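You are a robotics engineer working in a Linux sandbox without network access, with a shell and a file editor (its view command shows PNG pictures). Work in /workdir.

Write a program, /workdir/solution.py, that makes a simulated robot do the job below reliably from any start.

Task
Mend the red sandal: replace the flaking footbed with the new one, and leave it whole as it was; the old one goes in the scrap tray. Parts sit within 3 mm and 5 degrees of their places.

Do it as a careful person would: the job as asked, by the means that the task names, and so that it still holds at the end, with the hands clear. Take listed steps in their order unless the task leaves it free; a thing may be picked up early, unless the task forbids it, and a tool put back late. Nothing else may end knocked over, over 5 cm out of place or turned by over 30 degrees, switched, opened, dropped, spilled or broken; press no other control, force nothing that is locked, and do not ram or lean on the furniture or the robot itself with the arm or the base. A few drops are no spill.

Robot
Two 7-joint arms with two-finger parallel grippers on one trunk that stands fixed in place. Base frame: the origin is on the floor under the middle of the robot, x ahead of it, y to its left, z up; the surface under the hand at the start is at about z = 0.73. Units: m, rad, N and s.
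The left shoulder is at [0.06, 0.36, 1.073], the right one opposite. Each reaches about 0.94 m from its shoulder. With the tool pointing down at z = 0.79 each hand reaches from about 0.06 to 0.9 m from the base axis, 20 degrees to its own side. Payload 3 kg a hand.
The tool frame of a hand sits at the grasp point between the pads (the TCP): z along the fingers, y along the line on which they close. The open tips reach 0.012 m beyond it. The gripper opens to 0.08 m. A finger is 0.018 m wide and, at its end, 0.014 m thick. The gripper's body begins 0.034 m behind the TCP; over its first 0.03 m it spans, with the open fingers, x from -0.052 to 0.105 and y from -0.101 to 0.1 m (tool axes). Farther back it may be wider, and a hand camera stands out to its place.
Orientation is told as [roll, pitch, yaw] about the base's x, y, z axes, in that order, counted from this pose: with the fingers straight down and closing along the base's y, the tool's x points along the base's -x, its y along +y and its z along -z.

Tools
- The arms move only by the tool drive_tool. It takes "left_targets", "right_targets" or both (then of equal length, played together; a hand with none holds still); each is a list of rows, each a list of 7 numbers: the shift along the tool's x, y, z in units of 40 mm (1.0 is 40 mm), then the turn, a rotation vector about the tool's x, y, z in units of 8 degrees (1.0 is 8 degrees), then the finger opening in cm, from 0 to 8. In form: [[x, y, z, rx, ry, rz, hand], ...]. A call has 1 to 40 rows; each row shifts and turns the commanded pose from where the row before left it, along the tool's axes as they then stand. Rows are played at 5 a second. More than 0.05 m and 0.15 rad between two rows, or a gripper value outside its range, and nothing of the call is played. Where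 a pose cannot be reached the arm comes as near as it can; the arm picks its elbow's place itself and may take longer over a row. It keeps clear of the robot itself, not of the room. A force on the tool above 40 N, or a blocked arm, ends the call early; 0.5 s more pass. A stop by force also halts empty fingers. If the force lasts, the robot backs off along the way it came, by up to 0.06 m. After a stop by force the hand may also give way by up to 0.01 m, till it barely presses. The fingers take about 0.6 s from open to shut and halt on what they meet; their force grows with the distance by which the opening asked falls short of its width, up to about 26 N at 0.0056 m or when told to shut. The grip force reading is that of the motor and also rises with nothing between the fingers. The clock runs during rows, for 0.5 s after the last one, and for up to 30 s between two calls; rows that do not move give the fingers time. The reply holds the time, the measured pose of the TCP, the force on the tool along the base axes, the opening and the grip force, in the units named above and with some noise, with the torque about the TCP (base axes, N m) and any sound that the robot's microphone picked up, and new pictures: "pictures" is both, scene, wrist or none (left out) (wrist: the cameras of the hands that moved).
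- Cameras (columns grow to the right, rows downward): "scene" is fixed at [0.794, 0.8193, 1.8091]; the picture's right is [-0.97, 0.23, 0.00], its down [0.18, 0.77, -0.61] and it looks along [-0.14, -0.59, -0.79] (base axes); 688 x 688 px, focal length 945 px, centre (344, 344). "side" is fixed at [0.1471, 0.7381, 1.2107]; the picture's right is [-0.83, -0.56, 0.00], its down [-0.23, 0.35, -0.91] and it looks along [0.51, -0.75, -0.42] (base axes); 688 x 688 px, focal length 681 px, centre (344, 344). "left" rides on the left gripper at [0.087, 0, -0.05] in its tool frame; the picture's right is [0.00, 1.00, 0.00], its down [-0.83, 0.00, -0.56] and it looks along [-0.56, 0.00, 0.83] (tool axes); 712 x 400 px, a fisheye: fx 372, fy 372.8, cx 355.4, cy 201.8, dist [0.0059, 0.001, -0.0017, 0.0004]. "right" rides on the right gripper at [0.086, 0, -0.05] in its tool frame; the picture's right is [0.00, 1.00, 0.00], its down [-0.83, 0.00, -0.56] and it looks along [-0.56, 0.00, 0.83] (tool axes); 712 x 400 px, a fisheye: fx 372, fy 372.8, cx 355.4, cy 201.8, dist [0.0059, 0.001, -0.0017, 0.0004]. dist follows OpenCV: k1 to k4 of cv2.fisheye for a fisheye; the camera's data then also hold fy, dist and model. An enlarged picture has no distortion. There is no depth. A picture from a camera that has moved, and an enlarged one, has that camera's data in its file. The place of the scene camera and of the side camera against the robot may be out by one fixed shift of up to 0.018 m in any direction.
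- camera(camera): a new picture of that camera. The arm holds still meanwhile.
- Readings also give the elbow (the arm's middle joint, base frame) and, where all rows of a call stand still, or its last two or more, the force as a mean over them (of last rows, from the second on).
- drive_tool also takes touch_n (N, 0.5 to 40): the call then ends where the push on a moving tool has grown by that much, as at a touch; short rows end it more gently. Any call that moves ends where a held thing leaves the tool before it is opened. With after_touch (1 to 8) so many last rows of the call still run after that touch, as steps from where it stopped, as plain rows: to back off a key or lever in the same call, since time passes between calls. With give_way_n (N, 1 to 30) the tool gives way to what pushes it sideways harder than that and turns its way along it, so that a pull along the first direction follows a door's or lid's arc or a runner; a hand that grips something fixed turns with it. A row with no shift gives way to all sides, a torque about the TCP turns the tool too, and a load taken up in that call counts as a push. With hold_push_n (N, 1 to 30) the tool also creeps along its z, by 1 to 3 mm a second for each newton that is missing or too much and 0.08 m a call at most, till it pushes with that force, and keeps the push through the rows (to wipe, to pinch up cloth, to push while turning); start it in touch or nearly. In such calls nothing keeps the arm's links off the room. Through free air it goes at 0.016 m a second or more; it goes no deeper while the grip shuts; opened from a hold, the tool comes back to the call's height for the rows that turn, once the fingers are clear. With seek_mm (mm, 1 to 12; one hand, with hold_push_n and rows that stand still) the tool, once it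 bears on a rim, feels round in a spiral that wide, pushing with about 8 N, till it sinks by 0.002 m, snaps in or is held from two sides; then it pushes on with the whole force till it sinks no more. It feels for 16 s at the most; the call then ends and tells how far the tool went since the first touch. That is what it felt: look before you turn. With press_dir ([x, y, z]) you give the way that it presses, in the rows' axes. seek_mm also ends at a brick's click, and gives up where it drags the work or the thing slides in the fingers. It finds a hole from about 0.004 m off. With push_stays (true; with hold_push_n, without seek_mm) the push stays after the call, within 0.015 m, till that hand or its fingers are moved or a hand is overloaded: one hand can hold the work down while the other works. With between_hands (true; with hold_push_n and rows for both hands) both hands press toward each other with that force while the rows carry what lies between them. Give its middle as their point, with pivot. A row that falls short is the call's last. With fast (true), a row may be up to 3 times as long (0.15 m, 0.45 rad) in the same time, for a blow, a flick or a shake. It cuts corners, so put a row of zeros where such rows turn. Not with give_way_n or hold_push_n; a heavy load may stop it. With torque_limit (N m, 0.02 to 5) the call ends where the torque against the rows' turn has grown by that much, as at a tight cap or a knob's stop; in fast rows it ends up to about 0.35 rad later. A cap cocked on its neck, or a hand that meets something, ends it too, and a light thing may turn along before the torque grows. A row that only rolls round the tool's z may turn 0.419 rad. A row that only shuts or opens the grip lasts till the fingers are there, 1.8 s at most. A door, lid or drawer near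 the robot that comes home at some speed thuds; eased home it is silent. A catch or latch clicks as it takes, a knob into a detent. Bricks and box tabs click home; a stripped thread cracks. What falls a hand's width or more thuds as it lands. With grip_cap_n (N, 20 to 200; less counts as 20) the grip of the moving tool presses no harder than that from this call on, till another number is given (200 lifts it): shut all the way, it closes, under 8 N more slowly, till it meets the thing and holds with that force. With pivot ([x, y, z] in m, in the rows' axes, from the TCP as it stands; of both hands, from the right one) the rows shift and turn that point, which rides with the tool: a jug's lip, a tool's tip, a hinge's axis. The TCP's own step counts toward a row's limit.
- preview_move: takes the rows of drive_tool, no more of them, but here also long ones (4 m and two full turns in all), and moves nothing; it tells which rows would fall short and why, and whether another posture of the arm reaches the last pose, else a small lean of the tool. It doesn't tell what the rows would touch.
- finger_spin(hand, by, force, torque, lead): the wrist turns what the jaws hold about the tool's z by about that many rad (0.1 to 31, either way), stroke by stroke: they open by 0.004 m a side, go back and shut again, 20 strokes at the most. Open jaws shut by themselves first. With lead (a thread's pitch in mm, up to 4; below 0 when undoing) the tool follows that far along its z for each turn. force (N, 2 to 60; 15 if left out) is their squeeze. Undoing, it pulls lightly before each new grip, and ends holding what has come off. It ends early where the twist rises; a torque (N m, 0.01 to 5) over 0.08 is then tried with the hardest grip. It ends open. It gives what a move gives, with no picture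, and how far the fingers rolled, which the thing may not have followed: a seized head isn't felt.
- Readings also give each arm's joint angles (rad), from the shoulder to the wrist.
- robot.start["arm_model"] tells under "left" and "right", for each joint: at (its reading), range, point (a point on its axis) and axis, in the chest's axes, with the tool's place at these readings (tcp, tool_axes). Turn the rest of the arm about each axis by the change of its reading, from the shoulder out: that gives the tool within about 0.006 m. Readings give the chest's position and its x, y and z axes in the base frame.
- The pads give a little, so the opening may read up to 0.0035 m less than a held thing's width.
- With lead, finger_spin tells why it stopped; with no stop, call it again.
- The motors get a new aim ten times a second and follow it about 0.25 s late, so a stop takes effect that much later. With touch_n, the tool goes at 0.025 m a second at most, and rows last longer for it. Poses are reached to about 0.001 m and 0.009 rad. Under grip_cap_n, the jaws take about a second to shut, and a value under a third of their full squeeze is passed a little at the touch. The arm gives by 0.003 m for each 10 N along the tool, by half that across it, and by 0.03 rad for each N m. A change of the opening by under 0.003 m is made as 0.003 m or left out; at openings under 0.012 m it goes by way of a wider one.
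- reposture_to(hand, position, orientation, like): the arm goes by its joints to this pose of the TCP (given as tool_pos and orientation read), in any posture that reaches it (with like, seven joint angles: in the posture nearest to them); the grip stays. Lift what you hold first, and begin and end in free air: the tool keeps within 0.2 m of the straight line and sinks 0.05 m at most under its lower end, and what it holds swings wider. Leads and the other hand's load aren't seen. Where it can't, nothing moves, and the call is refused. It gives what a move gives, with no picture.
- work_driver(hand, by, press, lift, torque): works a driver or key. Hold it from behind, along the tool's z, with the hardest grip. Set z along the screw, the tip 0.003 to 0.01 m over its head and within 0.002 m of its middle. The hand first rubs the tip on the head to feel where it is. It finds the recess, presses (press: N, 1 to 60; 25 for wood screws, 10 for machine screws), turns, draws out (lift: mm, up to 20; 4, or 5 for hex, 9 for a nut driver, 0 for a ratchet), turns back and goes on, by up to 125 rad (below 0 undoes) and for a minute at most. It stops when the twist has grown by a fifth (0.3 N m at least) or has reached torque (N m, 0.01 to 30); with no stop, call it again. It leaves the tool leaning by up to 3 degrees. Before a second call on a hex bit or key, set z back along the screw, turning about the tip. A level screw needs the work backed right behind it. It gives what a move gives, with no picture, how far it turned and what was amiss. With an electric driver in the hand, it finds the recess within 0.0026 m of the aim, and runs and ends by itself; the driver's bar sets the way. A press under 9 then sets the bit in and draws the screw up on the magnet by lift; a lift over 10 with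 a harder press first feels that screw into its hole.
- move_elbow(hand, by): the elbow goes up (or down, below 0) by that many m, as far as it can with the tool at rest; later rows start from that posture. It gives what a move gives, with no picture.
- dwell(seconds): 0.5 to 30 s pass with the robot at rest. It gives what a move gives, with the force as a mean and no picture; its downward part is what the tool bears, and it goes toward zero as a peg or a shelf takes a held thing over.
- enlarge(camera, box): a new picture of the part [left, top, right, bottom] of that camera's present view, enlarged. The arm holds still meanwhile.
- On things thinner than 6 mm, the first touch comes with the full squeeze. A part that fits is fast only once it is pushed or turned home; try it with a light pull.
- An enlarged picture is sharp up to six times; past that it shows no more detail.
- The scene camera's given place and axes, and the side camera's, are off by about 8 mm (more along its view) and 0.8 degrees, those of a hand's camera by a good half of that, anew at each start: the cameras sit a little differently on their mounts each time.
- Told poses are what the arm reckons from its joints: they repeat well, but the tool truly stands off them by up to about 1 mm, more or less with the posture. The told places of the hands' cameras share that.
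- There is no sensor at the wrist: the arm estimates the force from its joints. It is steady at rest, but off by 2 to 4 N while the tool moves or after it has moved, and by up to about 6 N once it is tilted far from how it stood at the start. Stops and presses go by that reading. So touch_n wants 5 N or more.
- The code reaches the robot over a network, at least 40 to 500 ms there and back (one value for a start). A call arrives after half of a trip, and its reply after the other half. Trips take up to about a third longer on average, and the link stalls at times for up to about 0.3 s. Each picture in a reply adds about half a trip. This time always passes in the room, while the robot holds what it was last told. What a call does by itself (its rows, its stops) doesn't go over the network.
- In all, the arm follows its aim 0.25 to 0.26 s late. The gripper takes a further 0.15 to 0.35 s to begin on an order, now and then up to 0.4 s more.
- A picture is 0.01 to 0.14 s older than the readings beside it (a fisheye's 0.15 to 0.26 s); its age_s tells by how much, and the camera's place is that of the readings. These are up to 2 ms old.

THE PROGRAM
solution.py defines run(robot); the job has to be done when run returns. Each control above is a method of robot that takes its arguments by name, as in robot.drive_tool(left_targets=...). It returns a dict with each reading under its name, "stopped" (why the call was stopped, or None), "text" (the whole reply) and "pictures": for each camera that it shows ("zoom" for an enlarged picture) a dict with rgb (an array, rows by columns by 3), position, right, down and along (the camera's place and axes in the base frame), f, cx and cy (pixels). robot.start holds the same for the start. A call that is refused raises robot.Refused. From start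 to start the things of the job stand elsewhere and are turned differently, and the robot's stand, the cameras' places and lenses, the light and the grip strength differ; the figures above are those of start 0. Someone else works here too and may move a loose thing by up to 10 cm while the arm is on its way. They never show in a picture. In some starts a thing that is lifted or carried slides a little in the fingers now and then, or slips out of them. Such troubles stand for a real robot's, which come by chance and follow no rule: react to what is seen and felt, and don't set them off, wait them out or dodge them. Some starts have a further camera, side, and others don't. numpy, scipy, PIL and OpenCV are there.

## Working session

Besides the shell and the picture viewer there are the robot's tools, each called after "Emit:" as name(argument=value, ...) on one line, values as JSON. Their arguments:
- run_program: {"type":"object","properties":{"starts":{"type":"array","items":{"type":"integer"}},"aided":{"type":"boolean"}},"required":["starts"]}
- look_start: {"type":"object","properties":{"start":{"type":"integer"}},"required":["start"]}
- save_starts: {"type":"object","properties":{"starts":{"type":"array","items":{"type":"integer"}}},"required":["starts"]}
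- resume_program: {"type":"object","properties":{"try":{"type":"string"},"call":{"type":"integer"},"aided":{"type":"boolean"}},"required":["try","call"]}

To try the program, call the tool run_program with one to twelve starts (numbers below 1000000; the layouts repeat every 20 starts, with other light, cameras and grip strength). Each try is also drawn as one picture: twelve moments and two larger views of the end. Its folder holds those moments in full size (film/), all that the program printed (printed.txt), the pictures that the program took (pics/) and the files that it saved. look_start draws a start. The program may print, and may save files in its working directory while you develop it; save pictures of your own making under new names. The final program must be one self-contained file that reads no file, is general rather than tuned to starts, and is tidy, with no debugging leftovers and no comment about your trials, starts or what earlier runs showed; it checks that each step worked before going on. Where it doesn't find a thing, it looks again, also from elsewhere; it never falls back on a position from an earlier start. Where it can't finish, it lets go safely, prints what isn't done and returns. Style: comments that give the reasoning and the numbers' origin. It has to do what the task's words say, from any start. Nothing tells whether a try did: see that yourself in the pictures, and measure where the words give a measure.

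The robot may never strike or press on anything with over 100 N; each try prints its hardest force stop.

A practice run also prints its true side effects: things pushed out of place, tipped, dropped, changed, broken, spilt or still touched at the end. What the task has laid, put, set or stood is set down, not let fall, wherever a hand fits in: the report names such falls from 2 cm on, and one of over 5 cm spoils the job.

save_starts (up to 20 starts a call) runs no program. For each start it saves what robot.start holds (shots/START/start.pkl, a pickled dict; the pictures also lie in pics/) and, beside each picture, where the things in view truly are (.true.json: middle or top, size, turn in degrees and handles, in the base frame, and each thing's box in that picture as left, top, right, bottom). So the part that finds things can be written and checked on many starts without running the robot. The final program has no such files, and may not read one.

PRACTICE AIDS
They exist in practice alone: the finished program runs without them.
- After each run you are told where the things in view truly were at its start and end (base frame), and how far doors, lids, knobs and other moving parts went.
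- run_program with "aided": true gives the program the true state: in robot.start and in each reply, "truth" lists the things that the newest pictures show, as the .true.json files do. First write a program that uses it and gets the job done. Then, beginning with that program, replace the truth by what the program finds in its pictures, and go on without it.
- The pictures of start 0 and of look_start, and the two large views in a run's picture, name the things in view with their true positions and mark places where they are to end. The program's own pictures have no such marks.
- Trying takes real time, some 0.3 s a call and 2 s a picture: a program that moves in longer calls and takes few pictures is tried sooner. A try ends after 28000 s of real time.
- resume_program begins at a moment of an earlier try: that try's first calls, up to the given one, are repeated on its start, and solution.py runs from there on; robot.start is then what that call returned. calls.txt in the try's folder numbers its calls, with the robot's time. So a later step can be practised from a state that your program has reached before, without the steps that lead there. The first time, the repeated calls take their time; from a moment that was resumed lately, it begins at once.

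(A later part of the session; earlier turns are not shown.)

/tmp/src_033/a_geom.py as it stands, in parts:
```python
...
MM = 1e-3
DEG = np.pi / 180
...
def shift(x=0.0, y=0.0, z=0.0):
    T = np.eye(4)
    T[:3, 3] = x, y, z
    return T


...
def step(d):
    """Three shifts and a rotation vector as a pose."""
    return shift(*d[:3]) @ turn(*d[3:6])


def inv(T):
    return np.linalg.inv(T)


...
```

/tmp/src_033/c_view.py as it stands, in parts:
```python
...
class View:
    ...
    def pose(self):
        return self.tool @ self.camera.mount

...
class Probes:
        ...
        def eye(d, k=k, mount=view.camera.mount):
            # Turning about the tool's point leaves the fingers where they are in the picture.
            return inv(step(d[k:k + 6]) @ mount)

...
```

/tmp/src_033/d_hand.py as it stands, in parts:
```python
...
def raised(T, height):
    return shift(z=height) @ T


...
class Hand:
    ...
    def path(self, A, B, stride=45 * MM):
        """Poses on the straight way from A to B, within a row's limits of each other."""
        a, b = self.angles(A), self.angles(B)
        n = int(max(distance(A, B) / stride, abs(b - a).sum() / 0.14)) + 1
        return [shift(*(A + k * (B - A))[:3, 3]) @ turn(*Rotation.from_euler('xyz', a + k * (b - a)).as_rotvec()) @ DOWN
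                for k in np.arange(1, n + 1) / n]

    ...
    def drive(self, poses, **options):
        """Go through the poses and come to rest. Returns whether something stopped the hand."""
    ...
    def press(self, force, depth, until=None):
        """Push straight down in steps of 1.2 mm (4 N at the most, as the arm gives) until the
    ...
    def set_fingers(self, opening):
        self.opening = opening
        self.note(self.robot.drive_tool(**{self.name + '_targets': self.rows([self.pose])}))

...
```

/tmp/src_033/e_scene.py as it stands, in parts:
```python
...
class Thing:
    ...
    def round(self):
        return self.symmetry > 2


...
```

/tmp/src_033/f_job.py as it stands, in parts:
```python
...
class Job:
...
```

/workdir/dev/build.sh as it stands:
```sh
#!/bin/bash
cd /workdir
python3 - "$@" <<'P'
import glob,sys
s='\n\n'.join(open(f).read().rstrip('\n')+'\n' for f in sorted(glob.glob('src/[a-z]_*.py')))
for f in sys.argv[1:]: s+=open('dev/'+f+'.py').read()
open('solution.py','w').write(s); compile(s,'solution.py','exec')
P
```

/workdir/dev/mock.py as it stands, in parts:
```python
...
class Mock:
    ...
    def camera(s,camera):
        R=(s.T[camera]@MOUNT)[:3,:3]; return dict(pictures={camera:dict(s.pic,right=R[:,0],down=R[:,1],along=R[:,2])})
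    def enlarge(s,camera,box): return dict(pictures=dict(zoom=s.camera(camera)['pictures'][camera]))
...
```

```bash
cd /workdir; cat dev/probe_pop.py | head -40; cat > dev/probe2.py <<'E'

def run(robot):
    job = Job(robot); L, R = job.left, job.right
    def st(tag):
        r = L.readings
        print(tag, 'L', np.round(L.pose[:3, 3], 4), r['left_ft_force'], 'gap %.1f' % (L.gap * 1e3), 'R', np.round(R.pose[:3, 3], 4), r['right_ft_force'], L.sounds)
    def truth():
        for c in ('left', 'right', 'scene'):
            rep = robot.camera(camera=c)
        print('   ', [(t['name'][:8], t['centre'], t['yaw'], t['tilt']) for t in rep['truth'] if 'centre' in t and t['name'] in ('brass cap', 'red sandal sole', 'toe strap')])
    print(robot.start['text'][:1200]); st('start'); truth()
E
dev/build.sh probe2
```

```text
_AM={'left': {'at': [0.01885, -0.33249, 0.08796, 2.58902, 0.0377, 0.88349, 0.0761], 'range': [[-2.86234, 2.86234], [-1.72788, 1.72788], [-2.86234, 2.86234], [0.10472, 3.03687], [-2.86234, 2.86234], [-0.57596, 3.12414], [-3.64774, 2.07694]], 'point': [[0.06, 0.36, 0.0], [0.06, 0.36, 0.0], [-0.0431, 0.362, 0.2987], [0.0344, 0.3532, 0.3255], [0.3823, 0.3228, 0.1458], [0.3823, 0.3228, 0.1458], [0.4701, 0.3159, 0.0389]], 'axis': [[0.0, 0.0, -1.0], [0.0189, 0.9998, 0.0], [0.3263, -0.0062, -0.9453], [0.1018, 0.9944, 0.0287], [-0.771, 0.0607, 0.634], [0.078, 0.997, -0.0005], [-0.0006, 0.0006, 1.0]], 'slides': [False, False, False, False, False, False, False], 'tcp': [0.4702, 0.3158, -0.0611], 'tool_axes': [[-1.0, 0.002, -0.0006], [0.002, 1.0, -0.0006], [0.0006, -0.0006, -1.0]]}, 'right': {'at': [0.18483, 0.17191, 0.07662, 2.10015, -0.0171, 0.87022, 0.27105], 'range': [[-2.86234, 2.86234], [-1.72788, 1.72788], [-2.86234, 2.86234], [0.10472, 3.03687], [-2.86234,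 2.86234], [-0.57596, 3.12414], [-3.64774, 2.07694]], 'point': [[0.06, -0.36, 0.0], [0.06, -0.36, 0.0], [0.1131, -0.3501, 0.3113], [0.1916, -0.329, 0.2973], [0.5261, -0.2375, 0.1128], [0.5261, -0.2375, 0.1128], [0.6108, -0.2139, 0.0058]], 'axis': [[0.0, 0.0, 1.0], [-0.1837, 0.983, 0.0], [0.1681, 0.0314, 0.9853], [-0.2572, 0.9663, 0.0131], [0.7365, 0.2048, -0.6447], [-0.2679, 0.9634, 0.0], [0.0, -0.0001, -1.0]], 'slides': [False, False, False, False, False, False, False], 'tcp': [0.6108, -0.2139, -0.0942], 'tool_axes': [[-1.0, -0.0002, 0.0], [-0.0002, 1.0, -0.0001], [0.0, -0.0001, -1.0]]}}

def run(robot):
    if 'arm_model' not in robot.start: robot.start['arm_model']=_AM
    job=Job(robot); h,o=job.left,job.right; h.opening=o.opening=0
    def show(t):
        r=h.readings; print(t,'L',r['left_ft_force'],np.round(h.pose[:3,3],4),'R',r['right_ft_force'],np.round(o.pose[:3,3],4),r['right_moment'],h.sounds,(r['stopped'] or '')[:90] if 'stopped' in r else '')
    show('start')
    for k in range(8):
        s=h.drive([raised(h.pose,0.6*MM)]); show(k)
        if s or 'pop' in h.sounds: break
    print(h.readings['text'][:1500])
```

Emit:
resume_program(try="033_start200", call=113, aided=true)

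```text
start 200: the program ran to its end; ended at 193 s after 3 calls; force stops 0; side effects: rs toe strap is still touched; rs cap1 is still touched; picture: runs/035_start200/film.png
truly, at the start (base frame, m): red sandal sole middle [0.611, 0.072, 0.747], turned -92.0 degrees; new footbed middle [0.622, 0.34, 0.748], turned 0.0 degrees; heel pad middle [0.613, 0.162, 0.757], turned -92.0 degrees; toe strap middle [0.609, 0.017, 0.775], turned -92.0 degrees; ankle strap middle [0.613, 0.15, 0.786], turned -92.0 degrees; brass cap middle [0.551, 0.019, 0.763], turned -92.0 degrees; brass cap middle [0.667, 0.015, 0.763], turned -92.0 degrees; brass cap middle [0.563, 0.133, 0.763], turned -92.0 degrees; brass cap middle [0.661, 0.13, 0.763], turned -92.0 degrees; flaking footbed middle [0.611, 0.072, 0.751], turned -92.0 degrees; scrap tray top [0.584, -0.197, 0.734], turned -95.0 degrees; scrap tray middle [0.584, -0.197, 0.745], turned -95.0 degrees; leaflet middle [0.879, 0.112, 0.863], turned -88.0 degrees
truly, at the end (base frame, m): red sandal sole middle [0.5, 0.031, 0.749], turned -1.0 degrees; new footbed middle [0.622, 0.34, 0.748], turned 0.0 degrees; heel pad middle [0.41, 0.033, 0.758], turned -5.0 degrees; toe strap middle [0.555, 0.03, 0.776], turned 0.0 degrees; ankle strap middle [0.422, 0.032, 0.787], turned -1.0 degrees; brass cap middle [0.555, -0.028, 0.763], turned -1.0 degrees; brass cap middle [0.556, 0.089, 0.766], turned -1.0 degrees; brass cap middle [0.44, -0.018, 0.763], turned -1.0 degrees; brass cap middle [0.445, 0.135, 0.736], turned -1.0 degrees; flaking footbed middle [0.5, 0.031, 0.753], turned -1.0 degrees; scrap tray top [0.584, -0.197, 0.734], turned -95.0 degrees; scrap tray middle [0.584, -0.197, 0.745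], turned -95.0 degrees; leaflet middle [0.879, 0.112, 0.863], turned -88.0 degrees
clock: 191.7
left_tool_pos: [0.5563, 0.0918, 0.7766]
left_orientation: [0.001, -0.309, -1.585]
left_ft_force: [1.9, 4.1, -9.5]
left_moment: [-0.08, 0.06, 0.03]
left_finger_gap: 0.0127
left_gripper_force: 42.1
left_joint angles: [0.009, 0.609, 0.436, 2.218, 0.18, 0.253, -1.395]
left_elbow: [0.3018, 0.3232, 1.2891]
right_tool_pos: [0.5556, 0.0243, 0.8107]
right_orientation: [-0.007, -0.611, 1.564]
right_ft_force: [-2.8, -2.9, 14.9]
right_moment: [-0.21, 0.08, 0.22]
right_finger_gap: 0.0
right_gripper_force: 31.7
right_joint angles: [0.091, 0.675, 0.569, 2.059, 0.826, 0.246, -1.847]
right_elbow: [0.3071, -0.293, 1.2759]
left joints allow a turn about the tool's z of: [3.142, -0.175]
chest position: [-0.0003, 0.0004, 1.0729]
chest axes: [[1.0, 0.0, 0.0001], [0.0, 1.0, 0.0], [-0.0001, 0.0, 1.0]]
start L [0.5563 0.0918 0.7766] [1.9, 4.1, -9.5] gap 12.7 R [0.5556 0.0243 0.8107] [-2.8, -2.9, 14.9] 
    [('red sand', [0.5, 0.031, 0.749], -1.0, 1), ('toe stra', [0.555, 0.03, 0.776], 0.0, 1), ('brass ca', [0.555, -0.028, 0.763], -1.0, 1), ('brass ca', [0.556, 0.089, 0.766], -1.0, 1), ('brass ca', [0.44, -0.018, 0.763], -1.0, 1), ('brass ca', [0.445, 0.135, 0.736], -1.0, 0)]
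```

```bash
cd /workdir; cat > dev/probe2.py <<'E'

def run(robot):
    job = Job(robot); L, R = job.left, job.right; L.opening = R.opening = 0
    def st(tag):
        r = L.readings
        print(tag, 'L', np.round(L.pose[:3, 3], 4), r['left_ft_force'], 'gap %.1f' % (L.gap * 1e3), 'R', np.round(R.pose[:3, 3], 4), r['right_ft_force'], L.sounds)
    def truth():
        for c in ('left',):
            rep = robot.camera(camera=c)
        print('   ', [(t['name'][:8], t['centre'], t['yaw'], t['tilt']) for t in rep['truth'] if 'centre' in t and t['name'] in ('red sandal sole', 'toe strap')])
    st('start')
    for k in range(24):
        s = L.drive([raised(L.pose, 0.6 * MM)]); st(k)
        if k % 4 == 3: truth()
        if s or 'pop' in L.sounds: break
    truth()
E
dev/build.sh probe2; grep -h "pop_off heard\|pop_off  hand\|pop_off \[" runs/03[124]_start*/spy.txt | awk '/pop_off \[/{gsub(/\[/,"",$1); a=$1; next} {gsub(/\[/,"",$1); n[$1-a]++} END{for(k in n) print k, n[k]}' | sort -n
```

```text
1 10
2 3
3 18
4 11
5 6
6 5
10 1
```

Emit:
resume_program(try="033_start200", call=113, aided=true)

```text
start 200: the program ran to its end; ended at 220 s after 31 calls; force stops 0; side effects: rs toe strap is still touched; rs cap1 is still touched; picture: runs/036_start200/film.png
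truly, at the start (base frame, m): red sandal sole middle [0.611, 0.072, 0.747], turned -92.0 degrees; new footbed middle [0.622, 0.34, 0.748], turned 0.0 degrees; heel pad middle [0.613, 0.162, 0.757], turned -92.0 degrees; toe strap middle [0.609, 0.017, 0.775], turned -92.0 degrees; ankle strap middle [0.613, 0.15, 0.786], turned -92.0 degrees; brass cap middle [0.551, 0.019, 0.763], turned -92.0 degrees; brass cap middle [0.667, 0.015, 0.763], turned -92.0 degrees; brass cap middle [0.563, 0.133, 0.763], turned -92.0 degrees; brass cap middle [0.661, 0.13, 0.763], turned -92.0 degrees; flaking footbed middle [0.611, 0.072, 0.751], turned -92.0 degrees; scrap tray top [0.584, -0.197, 0.734], turned -95.0 degrees; scrap tray middle [0.584, -0.197, 0.745], turned -95.0 degrees; leaflet middle [0.879, 0.112, 0.863], turned -88.0 degrees
truly, at the end (base frame, m): red sandal sole middle [0.502, 0.033, 0.755], turned 1.0 degrees; new footbed middle [0.622, 0.34, 0.748], turned 0.0 degrees; heel pad middle [0.412, 0.031, 0.765], turned -3.0 degrees; toe strap middle [0.557, 0.031, 0.783], turned 1.0 degrees; ankle strap middle [0.424, 0.027, 0.794], turned 0.0 degrees; brass cap middle [0.557, -0.026, 0.764], turned 1.0 degrees; brass cap middle [0.555, 0.09, 0.779], turned 1.0 degrees; brass cap middle [0.442, -0.019, 0.765], turned 1.0 degrees; brass cap middle [0.445, 0.135, 0.736], turned -1.0 degrees; flaking footbed middle [0.502, 0.033, 0.76], turned 1.0 degrees; scrap tray middle [0.584, -0.197, 0.745], turned -95.0 degrees; leaflet middle [0.879, 0.112, 0.863], turned -88.0 degrees
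564 0.0238 0.8122] [-3.4, -3.3, 16.8] 
5 L [0.5562 0.0917 0.7806] [2.0, 3.4, -12.0] gap 12.7 R [0.5565 0.0236 0.8125] [-3.5, -3.8, 17.8] 
6 L [0.5561 0.0919 0.7807] [1.4, 3.7, -11.7] gap 12.7 R [0.5565 0.0238 0.8125] [-3.0, -3.9, 17.7] 
7 L [0.5561 0.0915 0.7812] [1.8, 4.1, -12.3] gap 12.7 R [0.5565 0.0236 0.8129] [-3.1, -4.1, 18.4] 
    [('red sand', [0.501, 0.032, 0.751], 0.0, 3), ('toe stra', [0.556, 0.03, 0.779], 0.0, 3)]
8 L [0.5561 0.0915 0.7817] [2.3, 3.9, -13.0] gap 12.7 R [0.5566 0.0235 0.8131] [-3.2, -4.5, 19.4] 
9 L [0.556  0.0917 0.7821] [2.1, 3.9, -12.5] gap 12.7 R [0.5566 0.0235 0.8134] [-3.0, -4.3, 19.3] 
10 L [0.5561 0.0918 0.7828] [2.2, 3.8, -13.5] gap 12.7 R [0.5567 0.0234 0.8136] [-3.3, -5.0, 20.4] 
11 L [0.5561 0.0919 0.7832] [2.5, 3.9, -14.0] gap 12.7 R [0.5568 0.0234 0.8138] [-3.4, -5.1, 20.9] 
    [('red sand', [0.501, 0.032, 0.752], 0.0, 4), ('toe stra', [0.556, 0.03, 0.78], 1.0, 4)]
12 L [0.5562 0.092  0.7835] [2.5, 3.8, -14.1] gap 12.7 R [0.5568 0.0234 0.814 ] [-3.2, -5.0, 21.5] 
13 L [0.5562 0.092  0.7844] [2.8, 3.9, -15.2] gap 12.7 R [0.5567 0.0234 0.8146] [-3.4, -5.7, 22.2] 
14 L [0.5562 0.0921 0.7846] [2.7, 4.3, -14.9] gap 12.7 R [0.5568 0.0235 0.8146] [-3.2, -5.3, 22.3] 
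15 L [0.556  0.092  0.7857] [2.8, 4.1, -15.6] gap 12.7 R [0.5569 0.0234 0.815 ] [-3.2, -5.4, 23.1] 
    [('red sand', [0.501, 0.032, 0.753], 0.0, 6), ('toe stra', [0.556, 0.03, 0.781], 1.0, 6)]
16 L [0.556  0.0922 0.786 ] [2.6, 4.9, -15.1] gap 12.7 R [0.557  0.0236 0.8151] [-2.9, -4.8, 23.3] 
17 L [0.556  0.0924 0.7868] [3.1, 4.2, -15.6] gap 12.7 R [0.5572 0.0233 0.8153] [-3.2, -5.2, 24.3] 
18 L [0.556  0.0922 0.7877] [2.9, 4.3, -15.5] gap 12.7 R [0.5573 0.0232 0.8156] [-3.2, -5.1, 24.5] 
19 L [0.556  0.0924 0.7879] [2.9, 4.9, -15.3] gap 12.7 R [0.5574 0.0234 0.8156] [-3.1, -4.7, 24.5] 
    [('red sand', [0.501, 0.033, 0.754], 1.0, 6), ('toe stra', [0.557, 0.031, 0.782], 1.0, 6)]
20 L [0.5555 0.0926 0.7886] [3.3, 4.7, -15.8] gap 12.7 R [0.5571 0.0233 0.8161] [-3.1, -5.1, 25.2] 
21 L [0.5558 0.0926 0.7892] [2.5, 6.5, -15.3] gap 12.7 R [0.5574 0.0232 0.8164] [-2.6, -5.2, 25.7] 
22 L [0.5559 0.0927 0.7893] [2.6, 6.8, -15.1] gap 12.7 R [0.5575 0.0232 0.8165] [-2.4, -5.1, 25.7] 
23 L [0.5558 0.0924 0.7903] [1.8, 6.6, -16.7] gap 12.7 R [0.5575 0.023  0.8167] [-2.7, -5.7, 26.3] 
    [('red sand', [0.501, 0.033, 0.755], 1.0, 7), ('toe stra', [0.557, 0.031, 0.783], 1.0, 7)]
    [('red sand', [0.501, 0.033, 0.755], 1.0, 7), ('toe stra', [0.557, 0.031, 0.783], 1.0, 7)]
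```

```bash
cd /workdir; head -8 runs/036_start200/printed.txt; sed -i 's/range(24)/range(8)/; s/if k % 4 == 3: truth()/truth()/; s/    st(.start.)/    st("start"); truth()/' dev/probe2.py; dev/build.sh probe2; grep -h -B3 -A6 "pop_off \[" runs/03[12]_start*/spy.txt | grep -B9 "pop_off  hand" | cut -c1-150 | head -30
```

```text
start L [0.5563 0.0918 0.7766] [1.9, 4.1, -9.5] gap 12.7 R [0.5556 0.0243 0.8107] [-2.8, -2.9, 14.9] 
0 L [0.556  0.0916 0.7777] [2.1, 3.4, -11.0] gap 12.7 R [0.5557 0.0239 0.8112] [-3.2, -3.7, 15.8] 
1 L [0.5562 0.0918 0.7778] [2.8, 3.6, -11.3] gap 12.7 R [0.5559 0.0241 0.8115] [-4.3, -3.6, 16.3] 
2 L [0.5561 0.0918 0.7788] [2.7, 3.4, -10.4] gap 12.7 R [0.5557 0.0242 0.8119] [-3.3, -3.1, 15.8] 
3 L [0.5561 0.0918 0.7789] [2.0, 3.8, -9.5] gap 12.7 R [0.5558 0.0242 0.8119] [-2.8, -2.5, 15.5] 
    [('red sand', [0.5, 0.032, 0.75], 0.0, 2), ('toe stra', [0.555, 0.03, 0.777], 0.0, 2)]
4 L [0.5562 0.0919 0.7797] [2.3, 3.2, -10.9] gap 12.7 R [0.5564 0.0238 0.8122] [-3.4, -3.3, 16.8] 
5 L [0.5562 0.0917 0.7806] [2.0, 3.4, -12.0] gap 12.7 R [0.5565 0.0236 0.8125] [-3.5, -3.8, 17.8] 
[77 131s]     reposture right 0.18 [0.1278, -0.3551, 1.3919] 
[80 135s]   fit 21 see_hold brass cap sup 0.58 moved [-0.8 -0.  -0. ] [ 0.   0.1 -0. ] err [ 1.3 -0.9  0.7] yaw -91/-1 tilt 0/0
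[80 135s]   fit 22 see_hold brass cap sup 0.58 moved [-0.7  0.  -0. ] [ 0.   0.4 -0. ] err [ 1.3 -0.9  0.7] yaw -91/-1 tilt 0/0
[81 137s]   creep left  at [0.446 0.11  0.747] [  0. -18. -91.] off [ 0.8  0.3 -0.5] F 1.8
--
[91 149s]   creep left  at [0.558 0.062 0.774] [  0. -18. -91.] off [0.5 0.1 0.2] F 2.4
[92 150s]   shut left gap 12.9 gf 41.1
[102 162s]   press right F 11.0 [ 0.5561 -0.0053  0.81  ]
[102 162s] pop_off ['left', 'right'] real 347
[112 172s]   pop_off  hand F 0.0 holder F 11.4
```

Emit:
resume_program(try="033_start200", call=103, aided=true)

```text
start 200: the program ran to its end; ended at 193 s after 18 calls; force stops 0; side effects: rs toe strap is still touched; rs cap1 is still touched; picture: runs/037_start200/film.png
truly, at the start (base frame, m): red sandal sole middle [0.611, 0.072, 0.747], turned -92.0 degrees; new footbed middle [0.622, 0.34, 0.748], turned 0.0 degrees; heel pad middle [0.613, 0.162, 0.757], turned -92.0 degrees; toe strap middle [0.609, 0.017, 0.775], turned -92.0 degrees; ankle strap middle [0.613, 0.15, 0.786], turned -92.0 degrees; brass cap middle [0.551, 0.019, 0.763], turned -92.0 degrees; brass cap middle [0.667, 0.015, 0.763], turned -92.0 degrees; brass cap middle [0.563, 0.133, 0.763], turned -92.0 degrees; brass cap middle [0.661, 0.13, 0.763], turned -92.0 degrees; flaking footbed middle [0.611, 0.072, 0.751], turned -92.0 degrees; scrap tray top [0.584, -0.197, 0.734], turned -95.0 degrees; scrap tray middle [0.584, -0.197, 0.745], turned -95.0 degrees; leaflet middle [0.879, 0.112, 0.863], turned -88.0 degrees
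truly, at the end (base frame, m): red sandal sole middle [0.5, 0.031, 0.748], turned -1.0 degrees; new footbed middle [0.622, 0.34, 0.748], turned 0.0 degrees; heel pad middle [0.41, 0.033, 0.758], turned -5.0 degrees; toe strap middle [0.555, 0.03, 0.776], turned 0.0 degrees; ankle strap middle [0.422, 0.032, 0.787], turned -1.0 degrees; brass cap middle [0.554, -0.027, 0.763], turned -1.0 degrees; brass cap middle [0.556, 0.089, 0.765], turned -1.0 degrees; brass cap middle [0.44, -0.017, 0.763], turned -1.0 degrees; brass cap middle [0.445, 0.135, 0.736], turned -1.0 degrees; flaking footbed middle [0.5, 0.031, 0.753], turned -1.0 degrees; scrap tray top [0.584, -0.197, 0.734], turned -95.0 degrees; scrap tray middle [0.584, -0.197, 0.745], turned -95.0 degrees; leaflet middle [0.879, 0.112, 0.863], turned -88.0 degrees
start L [0.556  0.0924 0.7735] [0.9, 2.8, 0.5] gap 12.7 R [0.5552 0.0254 0.8093] [-1.9, -0.3, 11.6] 
    [('red sand', [0.5, 0.031, 0.747], 0.0, 0), ('toe stra', [0.554, 0.031, 0.775], 0.0, 0)]
0 L [0.556  0.0924 0.7735] [0.9, 2.7, 0.6] gap 12.7 R [0.5552 0.0254 0.8093] [-1.8, -0.2, 11.6] 
    [('red sand', [0.5, 0.031, 0.747], 0.0, 0), ('toe stra', [0.554, 0.031, 0.775], 0.0, 0)]
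1 L [0.556  0.0924 0.7736] [1.4, 2.8, -2.4] gap 12.7 R [0.5552 0.0254 0.8093] [-2.0, -0.4, 11.7] 
    [('red sand', [0.5, 0.031, 0.747], 0.0, 0), ('toe stra', [0.555, 0.031, 0.775], 0.0, 0)]
2 L [0.556  0.0923 0.7737] [1.7, 3.2, -5.4] gap 12.7 R [0.5552 0.0254 0.8093] [-1.9, -0.5, 11.9] 
    [('red sand', [0.5, 0.031, 0.747], 0.0, 0), ('toe stra', [0.555, 0.031, 0.775], 0.0, 0)]
3 L [0.556  0.0923 0.7738] [1.5, 3.2, -5.9] gap 12.7 R [0.5553 0.0253 0.8094] [-2.0, -0.7, 12.2] 
    [('red sand', [0.5, 0.031, 0.747], 0.0, 0), ('toe stra', [0.555, 0.031, 0.775], 0.0, 0)]
4 L [0.556  0.0919 0.7747] [1.0, 4.1, -6.5] gap 12.7 R [0.5554 0.025  0.8098] [-1.8, -1.0, 12.0] 
    [('red sand', [0.5, 0.031, 0.748], -1.0, 0), ('toe stra', [0.555, 0.031, 0.775], 0.0, 0)]
5 L [0.5561 0.0918 0.7754] [2.1, 3.0, -7.5] gap 12.7 R [0.5554 0.025  0.8104] [-2.6, -1.9, 13.4] 
    [('red sand', [0.5, 0.031, 0.748], -1.0, 1), ('toe stra', [0.555, 0.03, 0.775], 0.0, 1)]
6 L [0.5562 0.0918 0.7755] [2.5, 2.8, -7.7] gap 12.7 R [0.5555 0.0251 0.8104] [-2.4, -1.9, 13.6] 
    [('red sand', [0.5, 0.031, 0.748], -1.0, 1), ('toe stra', [0.555, 0.03, 0.775], 0.0, 1)]
7 L [0.556  0.0918 0.7758] [2.5, 3.0, -8.8] gap 12.7 R [0.5555 0.0249 0.8106] [-2.5, -2.2, 14.0] 
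    [('red sand', [0.5, 0.031, 0.748], -1.0, 1), ('toe stra', [0.555, 0.03, 0.776], 0.0, 1)]
    [('red sand', [0.5, 0.031, 0.748], -1.0, 1), ('toe stra', [0.555, 0.03, 0.776], 0.0, 1)]
```

```bash
cd /workdir; sed -n 84,125p runs/033_start201/calls.txt | awk '{printf "%s:%s:%s  ", $1,$2,substr($4,1,3)}'; echo; cat > dev/probe2.py <<'E'

def run(robot):
    job = Job(robot); L, R = job.left, job.right; L.opening = R.opening = 0
    def st(tag):
        r = L.readings
        print(tag, 'L', np.round(L.pose[:3, 3], 4), r['left_ft_force'], 'R', np.round(R.pose[:3, 3], 4), r['right_ft_force'], L.sounds, (r.get('stopped') or '')[:60])
    st('start')
    R.press(6, 6 * MM); st('pressed')
    for k in range(12):
        s = L.drive([raised(L.pose, 0.6 * MM)]); st(k)
        if s or 'pop' in L.sounds: break
E
dev/build.sh probe2
```

```text
84:146.1:cam  85:146.2:enl  86:146.7:pre  87:147.9:dri  88:149.1:rep  89:149.2:cam  90:150.4:dri  91:154.6:dri  92:155.7:dri  93:158.4:dri  94:159.5:dri  95:161.1:dri  96:162.1:dri  97:163.0:dri  98:164.0:dri  99:165.0:dri  100:166.0:dri  101:167.7:dri  102:168.7:dri  103:169.6:dri  104:170.6:dri  105:171.6:dri  106:172.5:dri  107:173.5:dri  108:174.4:dri  109:175.4:dri  110:176.4:dri  111:178.5:dri  112:180.0:dri  113:181.8:dri  114:184.2:dri  115:185.3:rep  116:185.4:pre  117:187.9:dri  118:187.9:cam  119:188.0:enl  120:190.5:dri  121:191.7:dri  122:193.4:dri  123:193.5:cam  124:193.6:enl  125:193.7:pre  
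```

Emit:
resume_program(try="033_start200", call=103, aided=true)

```text
start 200: the program ran to its end; ended at 197 s after 15 calls; force stops 0; side effects: rs toe strap is still touched; rs cap1 is still touched; picture: runs/038_start200/film.png
truly, at the start (base frame, m): red sandal sole middle [0.611, 0.072, 0.747], turned -92.0 degrees; new footbed middle [0.622, 0.34, 0.748], turned 0.0 degrees; heel pad middle [0.613, 0.162, 0.757], turned -92.0 degrees; toe strap middle [0.609, 0.017, 0.775], turned -92.0 degrees; ankle strap middle [0.613, 0.15, 0.786], turned -92.0 degrees; brass cap middle [0.551, 0.019, 0.763], turned -92.0 degrees; brass cap middle [0.667, 0.015, 0.763], turned -92.0 degrees; brass cap middle [0.563, 0.133, 0.763], turned -92.0 degrees; brass cap middle [0.661, 0.13, 0.763], turned -92.0 degrees; flaking footbed middle [0.611, 0.072, 0.751], turned -92.0 degrees; scrap tray top [0.584, -0.197, 0.734], turned -95.0 degrees; scrap tray middle [0.584, -0.197, 0.745], turned -95.0 degrees; leaflet middle [0.879, 0.112, 0.863], turned -88.0 degrees
truly, at the end (base frame, m): red sandal sole middle [0.5, 0.031, 0.749], turned 0.0 degrees; new footbed middle [0.622, 0.34, 0.748], turned 0.0 degrees; heel pad middle [0.41, 0.032, 0.759], turned -5.0 degrees; toe strap middle [0.555, 0.03, 0.776], turned 0.0 degrees; ankle strap middle [0.422, 0.031, 0.788], turned -1.0 degrees; brass cap middle [0.555, -0.028, 0.763], turned 0.0 degrees; brass cap middle [0.555, 0.088, 0.766], turned 0.0 degrees; brass cap middle [0.44, -0.018, 0.764], turned 0.0 degrees; brass cap middle [0.445, 0.135, 0.736], turned -1.0 degrees; flaking footbed middle [0.5, 0.031, 0.753], turned -1.0 degrees; scrap tray middle [0.584, -0.197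, 0.745], turned -95.0 degrees; leaflet middle [0.879, 0.112, 0.863], turned -88.0 degrees
start L [0.556  0.0924 0.7735] [0.9, 2.8, 0.5] R [0.5552 0.0254 0.8093] [-1.9, -0.3, 11.6]  
pressed L [0.556  0.0924 0.7735] [1.6, 2.8, 0.5] R [0.5553 0.0254 0.8092] [-3.9, -1.0, 18.6]  
0 L [0.556  0.0924 0.7735] [1.4, 2.9, 0.5] R [0.5553 0.0255 0.8092] [-3.6, -0.9, 18.5]  
1 L [0.556  0.0924 0.7736] [2.4, 3.0, -2.5] R [0.5553 0.0255 0.8092] [-3.8, -1.0, 18.7]  
2 L [0.556  0.0924 0.7736] [2.9, 3.0, -5.1] R [0.5554 0.0255 0.8092] [-3.8, -0.9, 18.8]  
3 L [0.556  0.0924 0.7736] [2.9, 2.8, -5.5] R [0.5554 0.0255 0.8092] [-3.6, -0.8, 18.6]  
4 L [0.5559 0.0924 0.7736] [3.6, 2.5, -7.5] R [0.5554 0.0255 0.8092] [-3.7, -0.9, 18.9]  
5 L [0.5552 0.0923 0.7737] [3.4, 2.5, -10.0] R [0.5553 0.0254 0.8093] [-4.2, -1.5, 19.5]  
6 L [0.5555 0.0922 0.7742] [2.2, 3.4, -10.1] R [0.5555 0.0252 0.8095] [-3.9, -1.6, 19.7]  
7 L [0.5556 0.0918 0.775 ] [2.4, 3.7, -11.2] R [0.5558 0.0249 0.8102] [-4.1, -2.4, 20.3]  
8 L [0.5556 0.0917 0.7755] [2.9, 3.7, -11.6] R [0.5559 0.0247 0.8104] [-4.1, -2.7, 20.9]  
9 L [0.5557 0.0918 0.7759] [2.8, 4.0, -12.7] R [0.5559 0.0245 0.8106] [-4.2, -3.0, 21.2]  
10 L [0.5557 0.0918 0.7762] [2.9, 3.9, -12.9] R [0.556  0.0245 0.8107] [-4.2, -3.1, 21.4]  
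11 L [0.5557 0.0917 0.7771] [3.4, 3.4, -14.2] R [0.5562 0.0243 0.8113] [-4.5, -4.0, 22.3]
```

```bash
cd /workdir; cat > dev/probe2.py <<'E'

def run(robot):
    job = Job(robot); L, R = job.left, job.right; L.opening = R.opening = 0
    def st(tag):
        r = L.readings
        print(tag, 'L', np.round(L.pose[:3, 3], 4), r['left_ft_force'], r['left_moment'], 'g %.1f' % (L.gap*1e3), 'R', r['right_ft_force'], L.sounds, (r.get('stopped') or '')[:60])
    st('start')
    robot.camera(camera='left'); robot.enlarge(camera='left', box=[290, 170, 430, 310]); robot.camera(camera='right'); robot.camera(camera='side')
    L.set_fingers(20 * MM); st('open'); L.set_fingers(0); st('shut')
    for k in range(8):
        s = L.drive([raised(L.pose, 0.6 * MM)]); st(k)
        if s or 'pop' in L.sounds: break
E
dev/build.sh probe2
```

```text
(no output)
```

Emit:
resume_program(try="033_start200", call=103, aided=true)

```text
start 200: the program ran to its end; ended at 193 s after 14 calls; force stops 0; side effects: rs toe strap is still touched; rs cap1 is still touched; picture: runs/039_start200/film.png
truly, at the start (base frame, m): red sandal sole middle [0.611, 0.072, 0.747], turned -92.0 degrees; new footbed middle [0.622, 0.34, 0.748], turned 0.0 degrees; heel pad middle [0.613, 0.162, 0.757], turned -92.0 degrees; toe strap middle [0.609, 0.017, 0.775], turned -92.0 degrees; ankle strap middle [0.613, 0.15, 0.786], turned -92.0 degrees; brass cap middle [0.551, 0.019, 0.763], turned -92.0 degrees; brass cap middle [0.667, 0.015, 0.763], turned -92.0 degrees; brass cap middle [0.563, 0.133, 0.763], turned -92.0 degrees; brass cap middle [0.661, 0.13, 0.763], turned -92.0 degrees; flaking footbed middle [0.611, 0.072, 0.751], turned -92.0 degrees; scrap tray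 top [0.584, -0.197, 0.734], turned -95.0 degrees; scrap tray middle [0.584, -0.197, 0.745], turned -95.0 degrees; leaflet middle [0.879, 0.112, 0.863], turned -88.0 degrees
truly, at the end (base frame, m): red sandal sole middle [0.5, 0.031, 0.748], turned -1.0 degrees; new footbed middle [0.622, 0.34, 0.748], turned 0.0 degrees; heel pad middle [0.41, 0.033, 0.758], turned -5.0 degrees; toe strap middle [0.555, 0.03, 0.776], turned 0.0 degrees; ankle strap middle [0.422, 0.032, 0.787], turned -1.0 degrees; brass cap middle [0.554, -0.028, 0.763], turned -1.0 degrees; brass cap middle [0.555, 0.089, 0.765], turned -1.0 degrees; brass cap middle [0.439, -0.018, 0.763], turned -1.0 degrees; brass cap middle [0.445, 0.135, 0.736], turned -1.0 degrees; flaking footbed middle [0.5, 0.031, 0.753], turned -1.0 degrees; scrap tray middle [0.584, -0.197, 0.745], turned -95.0 degrees; leaflet middle [0.879, 0.112, 0.863], turned -88.0 degrees
start L [0.556  0.0924 0.7735] [0.9, 2.8, 0.5] [-0.13, 0.09, 0.1] g 12.7 R [-1.9, -0.3, 11.6]  
open L [0.5558 0.0923 0.7737] [0.3, 2.2, 0.7] [-0.1, 0.08, 0.09] g 19.8 R [-1.8, -0.2, 11.5]  
shut L [0.556  0.0923 0.7738] [1.1, 2.1, 0.6] [-0.1, 0.07, 0.1] g 12.7 R [-1.8, -0.2, 11.5]  
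0 L [0.556  0.0923 0.7738] [1.5, 2.3, 0.6] [-0.12, 0.08, 0.11] g 12.7 R [-1.7, -0.2, 11.6]  
1 L [0.556  0.0923 0.7738] [1.7, 2.4, -2.4] [-0.11, 0.07, 0.1] g 12.7 R [-1.8, -0.3, 11.6]  
2 L [0.556  0.0923 0.7738] [1.2, 2.9, -2.9] [-0.11, 0.07, 0.11] g 12.7 R [-1.7, -0.2, 11.7]  
3 L [0.5559 0.0923 0.774 ] [1.9, 2.8, -6.6] [-0.09, 0.02, 0.11] g 12.7 R [-1.9, -0.9, 12.4]  
4 L [0.5558 0.092  0.7747] [2.0, 3.2, -7.4] [-0.07, 0.1, 0.08] g 12.7 R [-2.2, -1.3, 12.8]  
5 L [0.5559 0.092  0.7747] [2.8, 3.3, -7.5] [-0.07, 0.09, 0.08] g 12.7 R [-2.2, -1.4, 13.0]  
6 L [0.5558 0.0919 0.7751] [2.4, 3.4, -8.0] [-0.09, 0.12, 0.06] g 12.7 R [-2.1, -1.8, 13.3]  
7 L [0.5559 0.0917 0.7761] [2.1, 3.4, -8.7] [-0.09, 0.09, 0.06] g 12.7 R [-2.4, -2.2, 13.9]
```

```bash
cd /workdir; cat > dev/probe2.py <<'E'

def run(robot):
    job = Job(robot); L, R = job.left, job.right; L.opening = R.opening = 0
    def st(tag):
        r = L.readings
        print(tag, 'L', np.round(L.pose[:3, 3], 4), r['left_ft_force'], r['left_moment'], 'g %.1f' % (L.gap*1e3), 'R', r['right_ft_force'], L.sounds, (r.get('stopped') or '')[:60])
    R.press(20, 12 * MM); st('start')
    for k in range(14):
        s = L.drive([raised(L.pose, 1.0 * MM)]); st(k)
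        if s or 'pop' in L.sounds: break
E
dev/build.sh probe2; sed -n 56,80p runs/033_start200/calls.txt | awk '{printf "%s:%s:%s  ", $1,$2,substr($4,1,3)}'; ls runs/039_start200/pics
```

```text
56:114.2:rep  57:114.4:cam  58:115.7:dri  59:120.2:dri  60:121.3:dri  61:122.4:dri  62:125.2:dri  63:126.5:dri  64:128.2:dri  65:129.3:dri  66:130.4:dri  67:131.5:dri  68:132.6:dri  69:133.7:dri  70:134.8:dri  71:135.9:dri  72:137.0:dri  73:138.1:dri  74:139.2:dri  75:141.6:dri  76:143.4:dri  77:144.7:dri  78:147.4:dri  79:148.6:rep  80:150.6:dri  129_left.json
129_left.png
130_zoom.json
130_zoom.png
131_right.json
131_right.png
132_side.json
132_side.png
```

Emit:
resume_program(try="033_start200", call=103, aided=true)

```text
start 200: the program ran to its end; ended at 197 s after 15 calls; force stops 1, the hardest at 40 N; side effects: rs toe strap is still touched; rs cap1 is still touched; picture: runs/040_start200/film.png
truly, at the start (base frame, m): red sandal sole middle [0.611, 0.072, 0.747], turned -92.0 degrees; new footbed middle [0.622, 0.34, 0.748], turned 0.0 degrees; heel pad middle [0.613, 0.162, 0.757], turned -92.0 degrees; toe strap middle [0.609, 0.017, 0.775], turned -92.0 degrees; ankle strap middle [0.613, 0.15, 0.786], turned -92.0 degrees; brass cap middle [0.551, 0.019, 0.763], turned -92.0 degrees; brass cap middle [0.667, 0.015, 0.763], turned -92.0 degrees; brass cap middle [0.563, 0.133, 0.763], turned -92.0 degrees; brass cap middle [0.661, 0.13, 0.763], turned -92.0 degrees; flaking footbed middle [0.611, 0.072, 0.751], turned -92.0 degrees; scrap tray top [0.584, -0.197, 0.734], turned -95.0 degrees; scrap tray middle [0.584, -0.197, 0.745], turned -95.0 degrees; leaflet middle [0.879, 0.112, 0.863], turned -88.0 degrees
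truly, at the end (base frame, m): red sandal sole middle [0.5, 0.031, 0.747], turned 0.0 degrees; new footbed middle [0.622, 0.34, 0.748], turned 0.0 degrees; heel pad middle [0.409, 0.032, 0.756], turned -5.0 degrees; toe strap middle [0.555, 0.031, 0.774], turned 0.0 degrees; ankle strap middle [0.422, 0.032, 0.786], turned 0.0 degrees; brass cap middle [0.555, -0.027, 0.763], turned 0.0 degrees; brass cap middle [0.554, 0.089, 0.763], turned -1.0 degrees; brass cap middle [0.44, -0.018, 0.763], turned 0.0 degrees; brass cap middle [0.445, 0.135, 0.736], turned -1.0 degrees; flaking footbed middle [0.5, 0.031, 0.751], turned 0.0 degrees; scrap tray middle [0.584, -0.197, 0.745], turned -95.0 degrees; leaflet middle [0.879, 0.112, 0.863], turned -88.0 degrees
start L [0.556  0.0924 0.7735] [2.8, 3.1, 0.4] [-0.12, 0.09, 0.11] g 12.7 R [-7.5, -2.1, 32.7]  
0 L [0.556  0.0924 0.7736] [3.9, 2.5, -2.0] [-0.12, 0.07, 0.11] g 12.7 R [-7.5, -2.1, 32.7]  
1 L [0.556  0.0924 0.7736] [4.5, 2.3, -4.2] [-0.13, 0.03, 0.11] g 12.7 R [-7.4, -2.0, 32.8]  
2 L [0.556  0.0924 0.7736] [5.5, 2.0, -6.6] [-0.12, 0.04, 0.11] g 12.7 R [-7.4, -1.9, 32.8]  
3 L [0.5558 0.0925 0.7736] [5.9, 1.9, -9.6] [-0.14, 0.02, 0.12] g 12.7 R [-7.2, -1.6, 32.7]  
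4 L [0.5558 0.0925 0.7736] [7.0, 1.6, -11.7] [-0.15, 0.0, 0.12] g 12.7 R [-7.1, -1.8, 32.8]  
5 L [0.5551 0.0924 0.7735] [6.8, 1.4, -13.6] [-0.13, -0.01, 0.11] g 12.7 R [-7.5, -1.8, 33.0]  
6 L [0.5546 0.0926 0.7736] [-0.1, 0.9, 0.4] [0.05, 0.04, 0.06] g 12.7 R [-0.2, -0.1, 0.8]  stopped in row 2 (right hand): the force on the tool passed
```

```bash
cd /workdir; cat > dev/pops.py <<'E'
import glob,re,collections
res=collections.defaultdict(list)
for f in sorted(glob.glob('runs/0[1-3]*_start*/spy.txt')):
    cur=None;a=None;ex=''
    for l in open(f):
        m=re.match(r'\[(\d+) ',l)
        if not m: continue
        n=int(m.group(1))
        k=re.search(r"(set_aside|put_on) \['the (.*?)'\]",l)
        if k: cur=k.group(1)[:3]+' '+k.group(2)
        if 'pop_off [' in l: a=n; ex=''
        elif a is not None and 'passed its limit' in l: ex='!'
        elif a is not None and re.search(r'  pop_off ',l):
            res[cur].append('%d%s%s'%(n-a,ex,'' if 'heard: pop' in l else '?')); a=None
for k,v in res.items(): print(k,len(v),' '.join(v))
E
python3 dev/pops.py
```

```text
set left rear cap 24 6 6 5 4 4! 5 3 3! 3 3! 4 3 5 6 3 5 6 3 3 4 6 5 4 4
set left front cap 25 4 4 3 3 1 3 3 1 1! 10? 1! 3 1 1 1 3 2 4 3 3 4 3 3 10? 3
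set right rear cap 23 3 5 3 2 4 4 5 2 4 5 3 1 5 2 6 3 3 6 3 1 4 5 5
set right front cap 23 5 4 3 4 1 10? 4 2 4 4 1 1 1 4 3 4 4 3 2 1 4 1 3
put left rear cap 1 10?
```

View /workdir/runs/039_start200/pics/129_left.png

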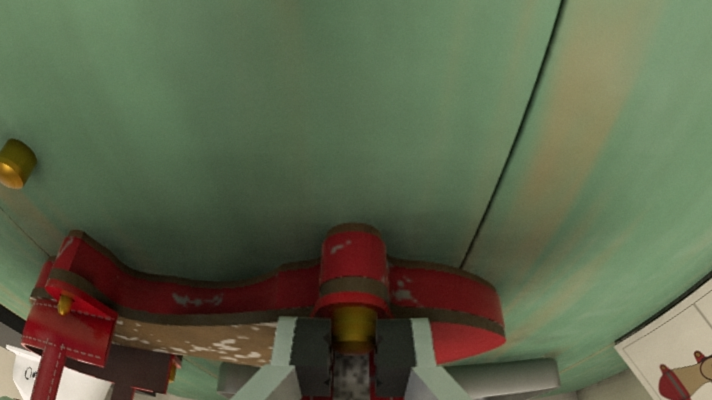

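```bash
cd /workdir; cat > dev/probe2.py <<'E'

def run(robot):
    job = Job(robot); L, R = job.left, job.right; L.opening = R.opening = 0
    def st(tag):
        r = L.readings
        print(tag, 'L', np.round(L.pose[:3, 3], 4), r['left_ft_force'], 'R', np.round(R.pose[:3, 3], 4), r['right_ft_force'], [l for l in r['text'].splitlines() if l.startswith('heard')], (r.get('stopped') or '')[:60])
    st('start'); idle = R.bearing
    for k in range(10):
        R.drive([raised(R.pose, -1.2 * MM)]); st('p%d' % k)
        if R.bearing - idle > 9: break
    for k in range(8):
        s = L.drive([raised(L.pose, 0.6 * MM)]); st(k)
        if s or 'pop' in L.sounds: break
E
dev/build.sh probe2
```

```text
(no output)
```

Emit:
resume_program(try="033_start200", call=97, aided=true)

```text
start 200: the program ran to its end; ended at 190 s after 14 calls; force stops 0; side effects: rs toe strap is still touched; rs cap1 is still touched; picture: runs/041_start200/film.png
truly, at the start (base frame, m): red sandal sole middle [0.611, 0.072, 0.747], turned -92.0 degrees; new footbed middle [0.622, 0.34, 0.748], turned 0.0 degrees; heel pad middle [0.613, 0.162, 0.757], turned -92.0 degrees; toe strap middle [0.609, 0.017, 0.775], turned -92.0 degrees; ankle strap middle [0.613, 0.15, 0.786], turned -92.0 degrees; brass cap middle [0.551, 0.019, 0.763], turned -92.0 degrees; brass cap middle [0.667, 0.015, 0.763], turned -92.0 degrees; brass cap middle [0.563, 0.133, 0.763], turned -92.0 degrees; brass cap middle [0.661, 0.13, 0.763], turned -92.0 degrees; flaking footbed middle [0.611, 0.072, 0.751], turned -92.0 degrees; scrap tray top [0.584, -0.197, 0.734], turned -95.0 degrees; scrap tray middle [0.584, -0.197, 0.745], turned -95.0 degrees; leaflet middle [0.879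, 0.112, 0.863], turned -88.0 degrees
truly, at the end (base frame, m): red sandal sole middle [0.5, 0.031, 0.748], turned -1.0 degrees; new footbed middle [0.622, 0.34, 0.748], turned 0.0 degrees; heel pad middle [0.41, 0.033, 0.758], turned -5.0 degrees; toe strap middle [0.555, 0.03, 0.776], turned 0.0 degrees; ankle strap middle [0.422, 0.032, 0.787], turned -1.0 degrees; brass cap middle [0.554, -0.028, 0.763], turned -1.0 degrees; brass cap middle [0.556, 0.089, 0.765], turned -1.0 degrees; brass cap middle [0.439, -0.017, 0.763], turned -1.0 degrees; brass cap middle [0.445, 0.135, 0.736], turned -1.0 degrees; flaking footbed middle [0.5, 0.031, 0.753], turned -1.0 degrees; scrap tray top [0.584, -0.197, 0.734], turned -95.0 degrees; scrap tray middle [0.584, -0.197, 0.745], turned -95.0 degrees; leaflet middle [0.879, 0.112, 0.863], turned -88.0 degrees
start L [0.556  0.0924 0.7735] [0.2, 2.6, 0.4] R [0.5551 0.0255 0.8127] [0.7, -0.4, 1.6] [] 
p0 L [0.556  0.0924 0.7735] [0.2, 2.5, 0.5] R [0.5551 0.0256 0.8121] [0.3, 0.0, 1.7] [] 
p1 L [0.556  0.0924 0.7735] [0.1, 2.5, 0.3] R [0.5548 0.0254 0.8109] [0.4, 0.2, 1.8] [] 
p2 L [0.556  0.0924 0.7735] [0.2, 2.7, 0.5] R [0.5551 0.0254 0.8098] [0.3, 0.9, 2.2] [] 
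p3 L [0.556  0.0924 0.7735] [0.2, 2.7, 0.5] R [0.5551 0.0254 0.8098] [-0.1, 0.9, 4.1] [] 
p4 L [0.556  0.0924 0.7735] [0.7, 2.8, 0.5] R [0.5551 0.0254 0.8097] [-1.3, 0.4, 8.7] [] 
p5 L [0.556  0.0924 0.7735] [0.8, 2.8, 0.4] R [0.5551 0.0254 0.8096] [-2.0, 0.2, 11.2] [] 
0 L [0.556  0.0924 0.7735] [1.0, 2.7, 0.5] R [0.5551 0.0254 0.8096] [-1.9, 0.3, 11.2] [] 
1 L [0.556  0.0924 0.7736] [1.5, 2.7, -2.5] R [0.5552 0.0255 0.8096] [-1.9, 0.2, 11.2] [] 
2 L [0.556  0.0923 0.7736] [1.8, 3.2, -5.5] R [0.5552 0.0254 0.8096] [-2.0, 0.0, 11.5] [] 
3 L [0.556  0.0923 0.7738] [1.1, 3.3, -5.7] R [0.5552 0.0254 0.8097] [-2.0, -0.1, 11.6] [] 
4 L [0.556  0.092  0.7746] [1.4, 3.3, -8.0] R [0.5553 0.025  0.8101] [-2.4, -0.8, 12.2] [] 
5 L [0.556  0.092  0.7746] [0.8, 3.5, -7.4] R [0.5553 0.025  0.8101] [-2.1, -0.6, 12.0] [] 
6 L [0.5558 0.0918 0.7752] [1.1, 3.5, -8.7] R [0.5554 0.025  0.8104] [-2.5, -1.2, 13.1] [] 
7 L [0.5559 0.0917 0.7757] [1.0, 3.6, -9.4] R [0.5555 0.0248 0.8106] [-2.6, -1.6, 13.6] []
```

```bash
cd /workdir; cat > dev/probe2.py <<'E'

def run(robot):
    job = Job(robot); L, R = job.left, job.right; L.opening = R.opening = 0
    def st(tag):
        r = L.readings
        print(tag, 'L', np.round(L.pose[:3, 3], 4), r['left_ft_force'], r['left_moment'], 'R', r['right_ft_force'], [l for l in r['text'].splitlines() if l.startswith('heard')], (r.get('stopped') or '')[:60])
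    def go(tag, d):
        c = shift(*(L.pose @ shift(z=10.5 * MM))[:3, 3])
        s = L.drive(L.path(L.pose, c @ step(d) @ inv(c) @ L.pose)); st(tag)
        return s or 'pop' in L.sounds
    R.press(5, 6 * MM); st('start')
    for k in range(3): go(k, [0, 0, 0.6 * MM, 0, 0, 0])
    for name, i, a in (('rz', 5, 8 * DEG), ('y', 1, 1 * MM), ('x', 0, 1 * MM), ('rx', 3, 3 * DEG), ('ry', 4, 3 * DEG)):
        for m in (1, -2, 1):
            if go('%s%+d' % (name, m), np.eye(6)[i] * a * m): return
E
dev/build.sh probe2
```

```text
(no output)
```

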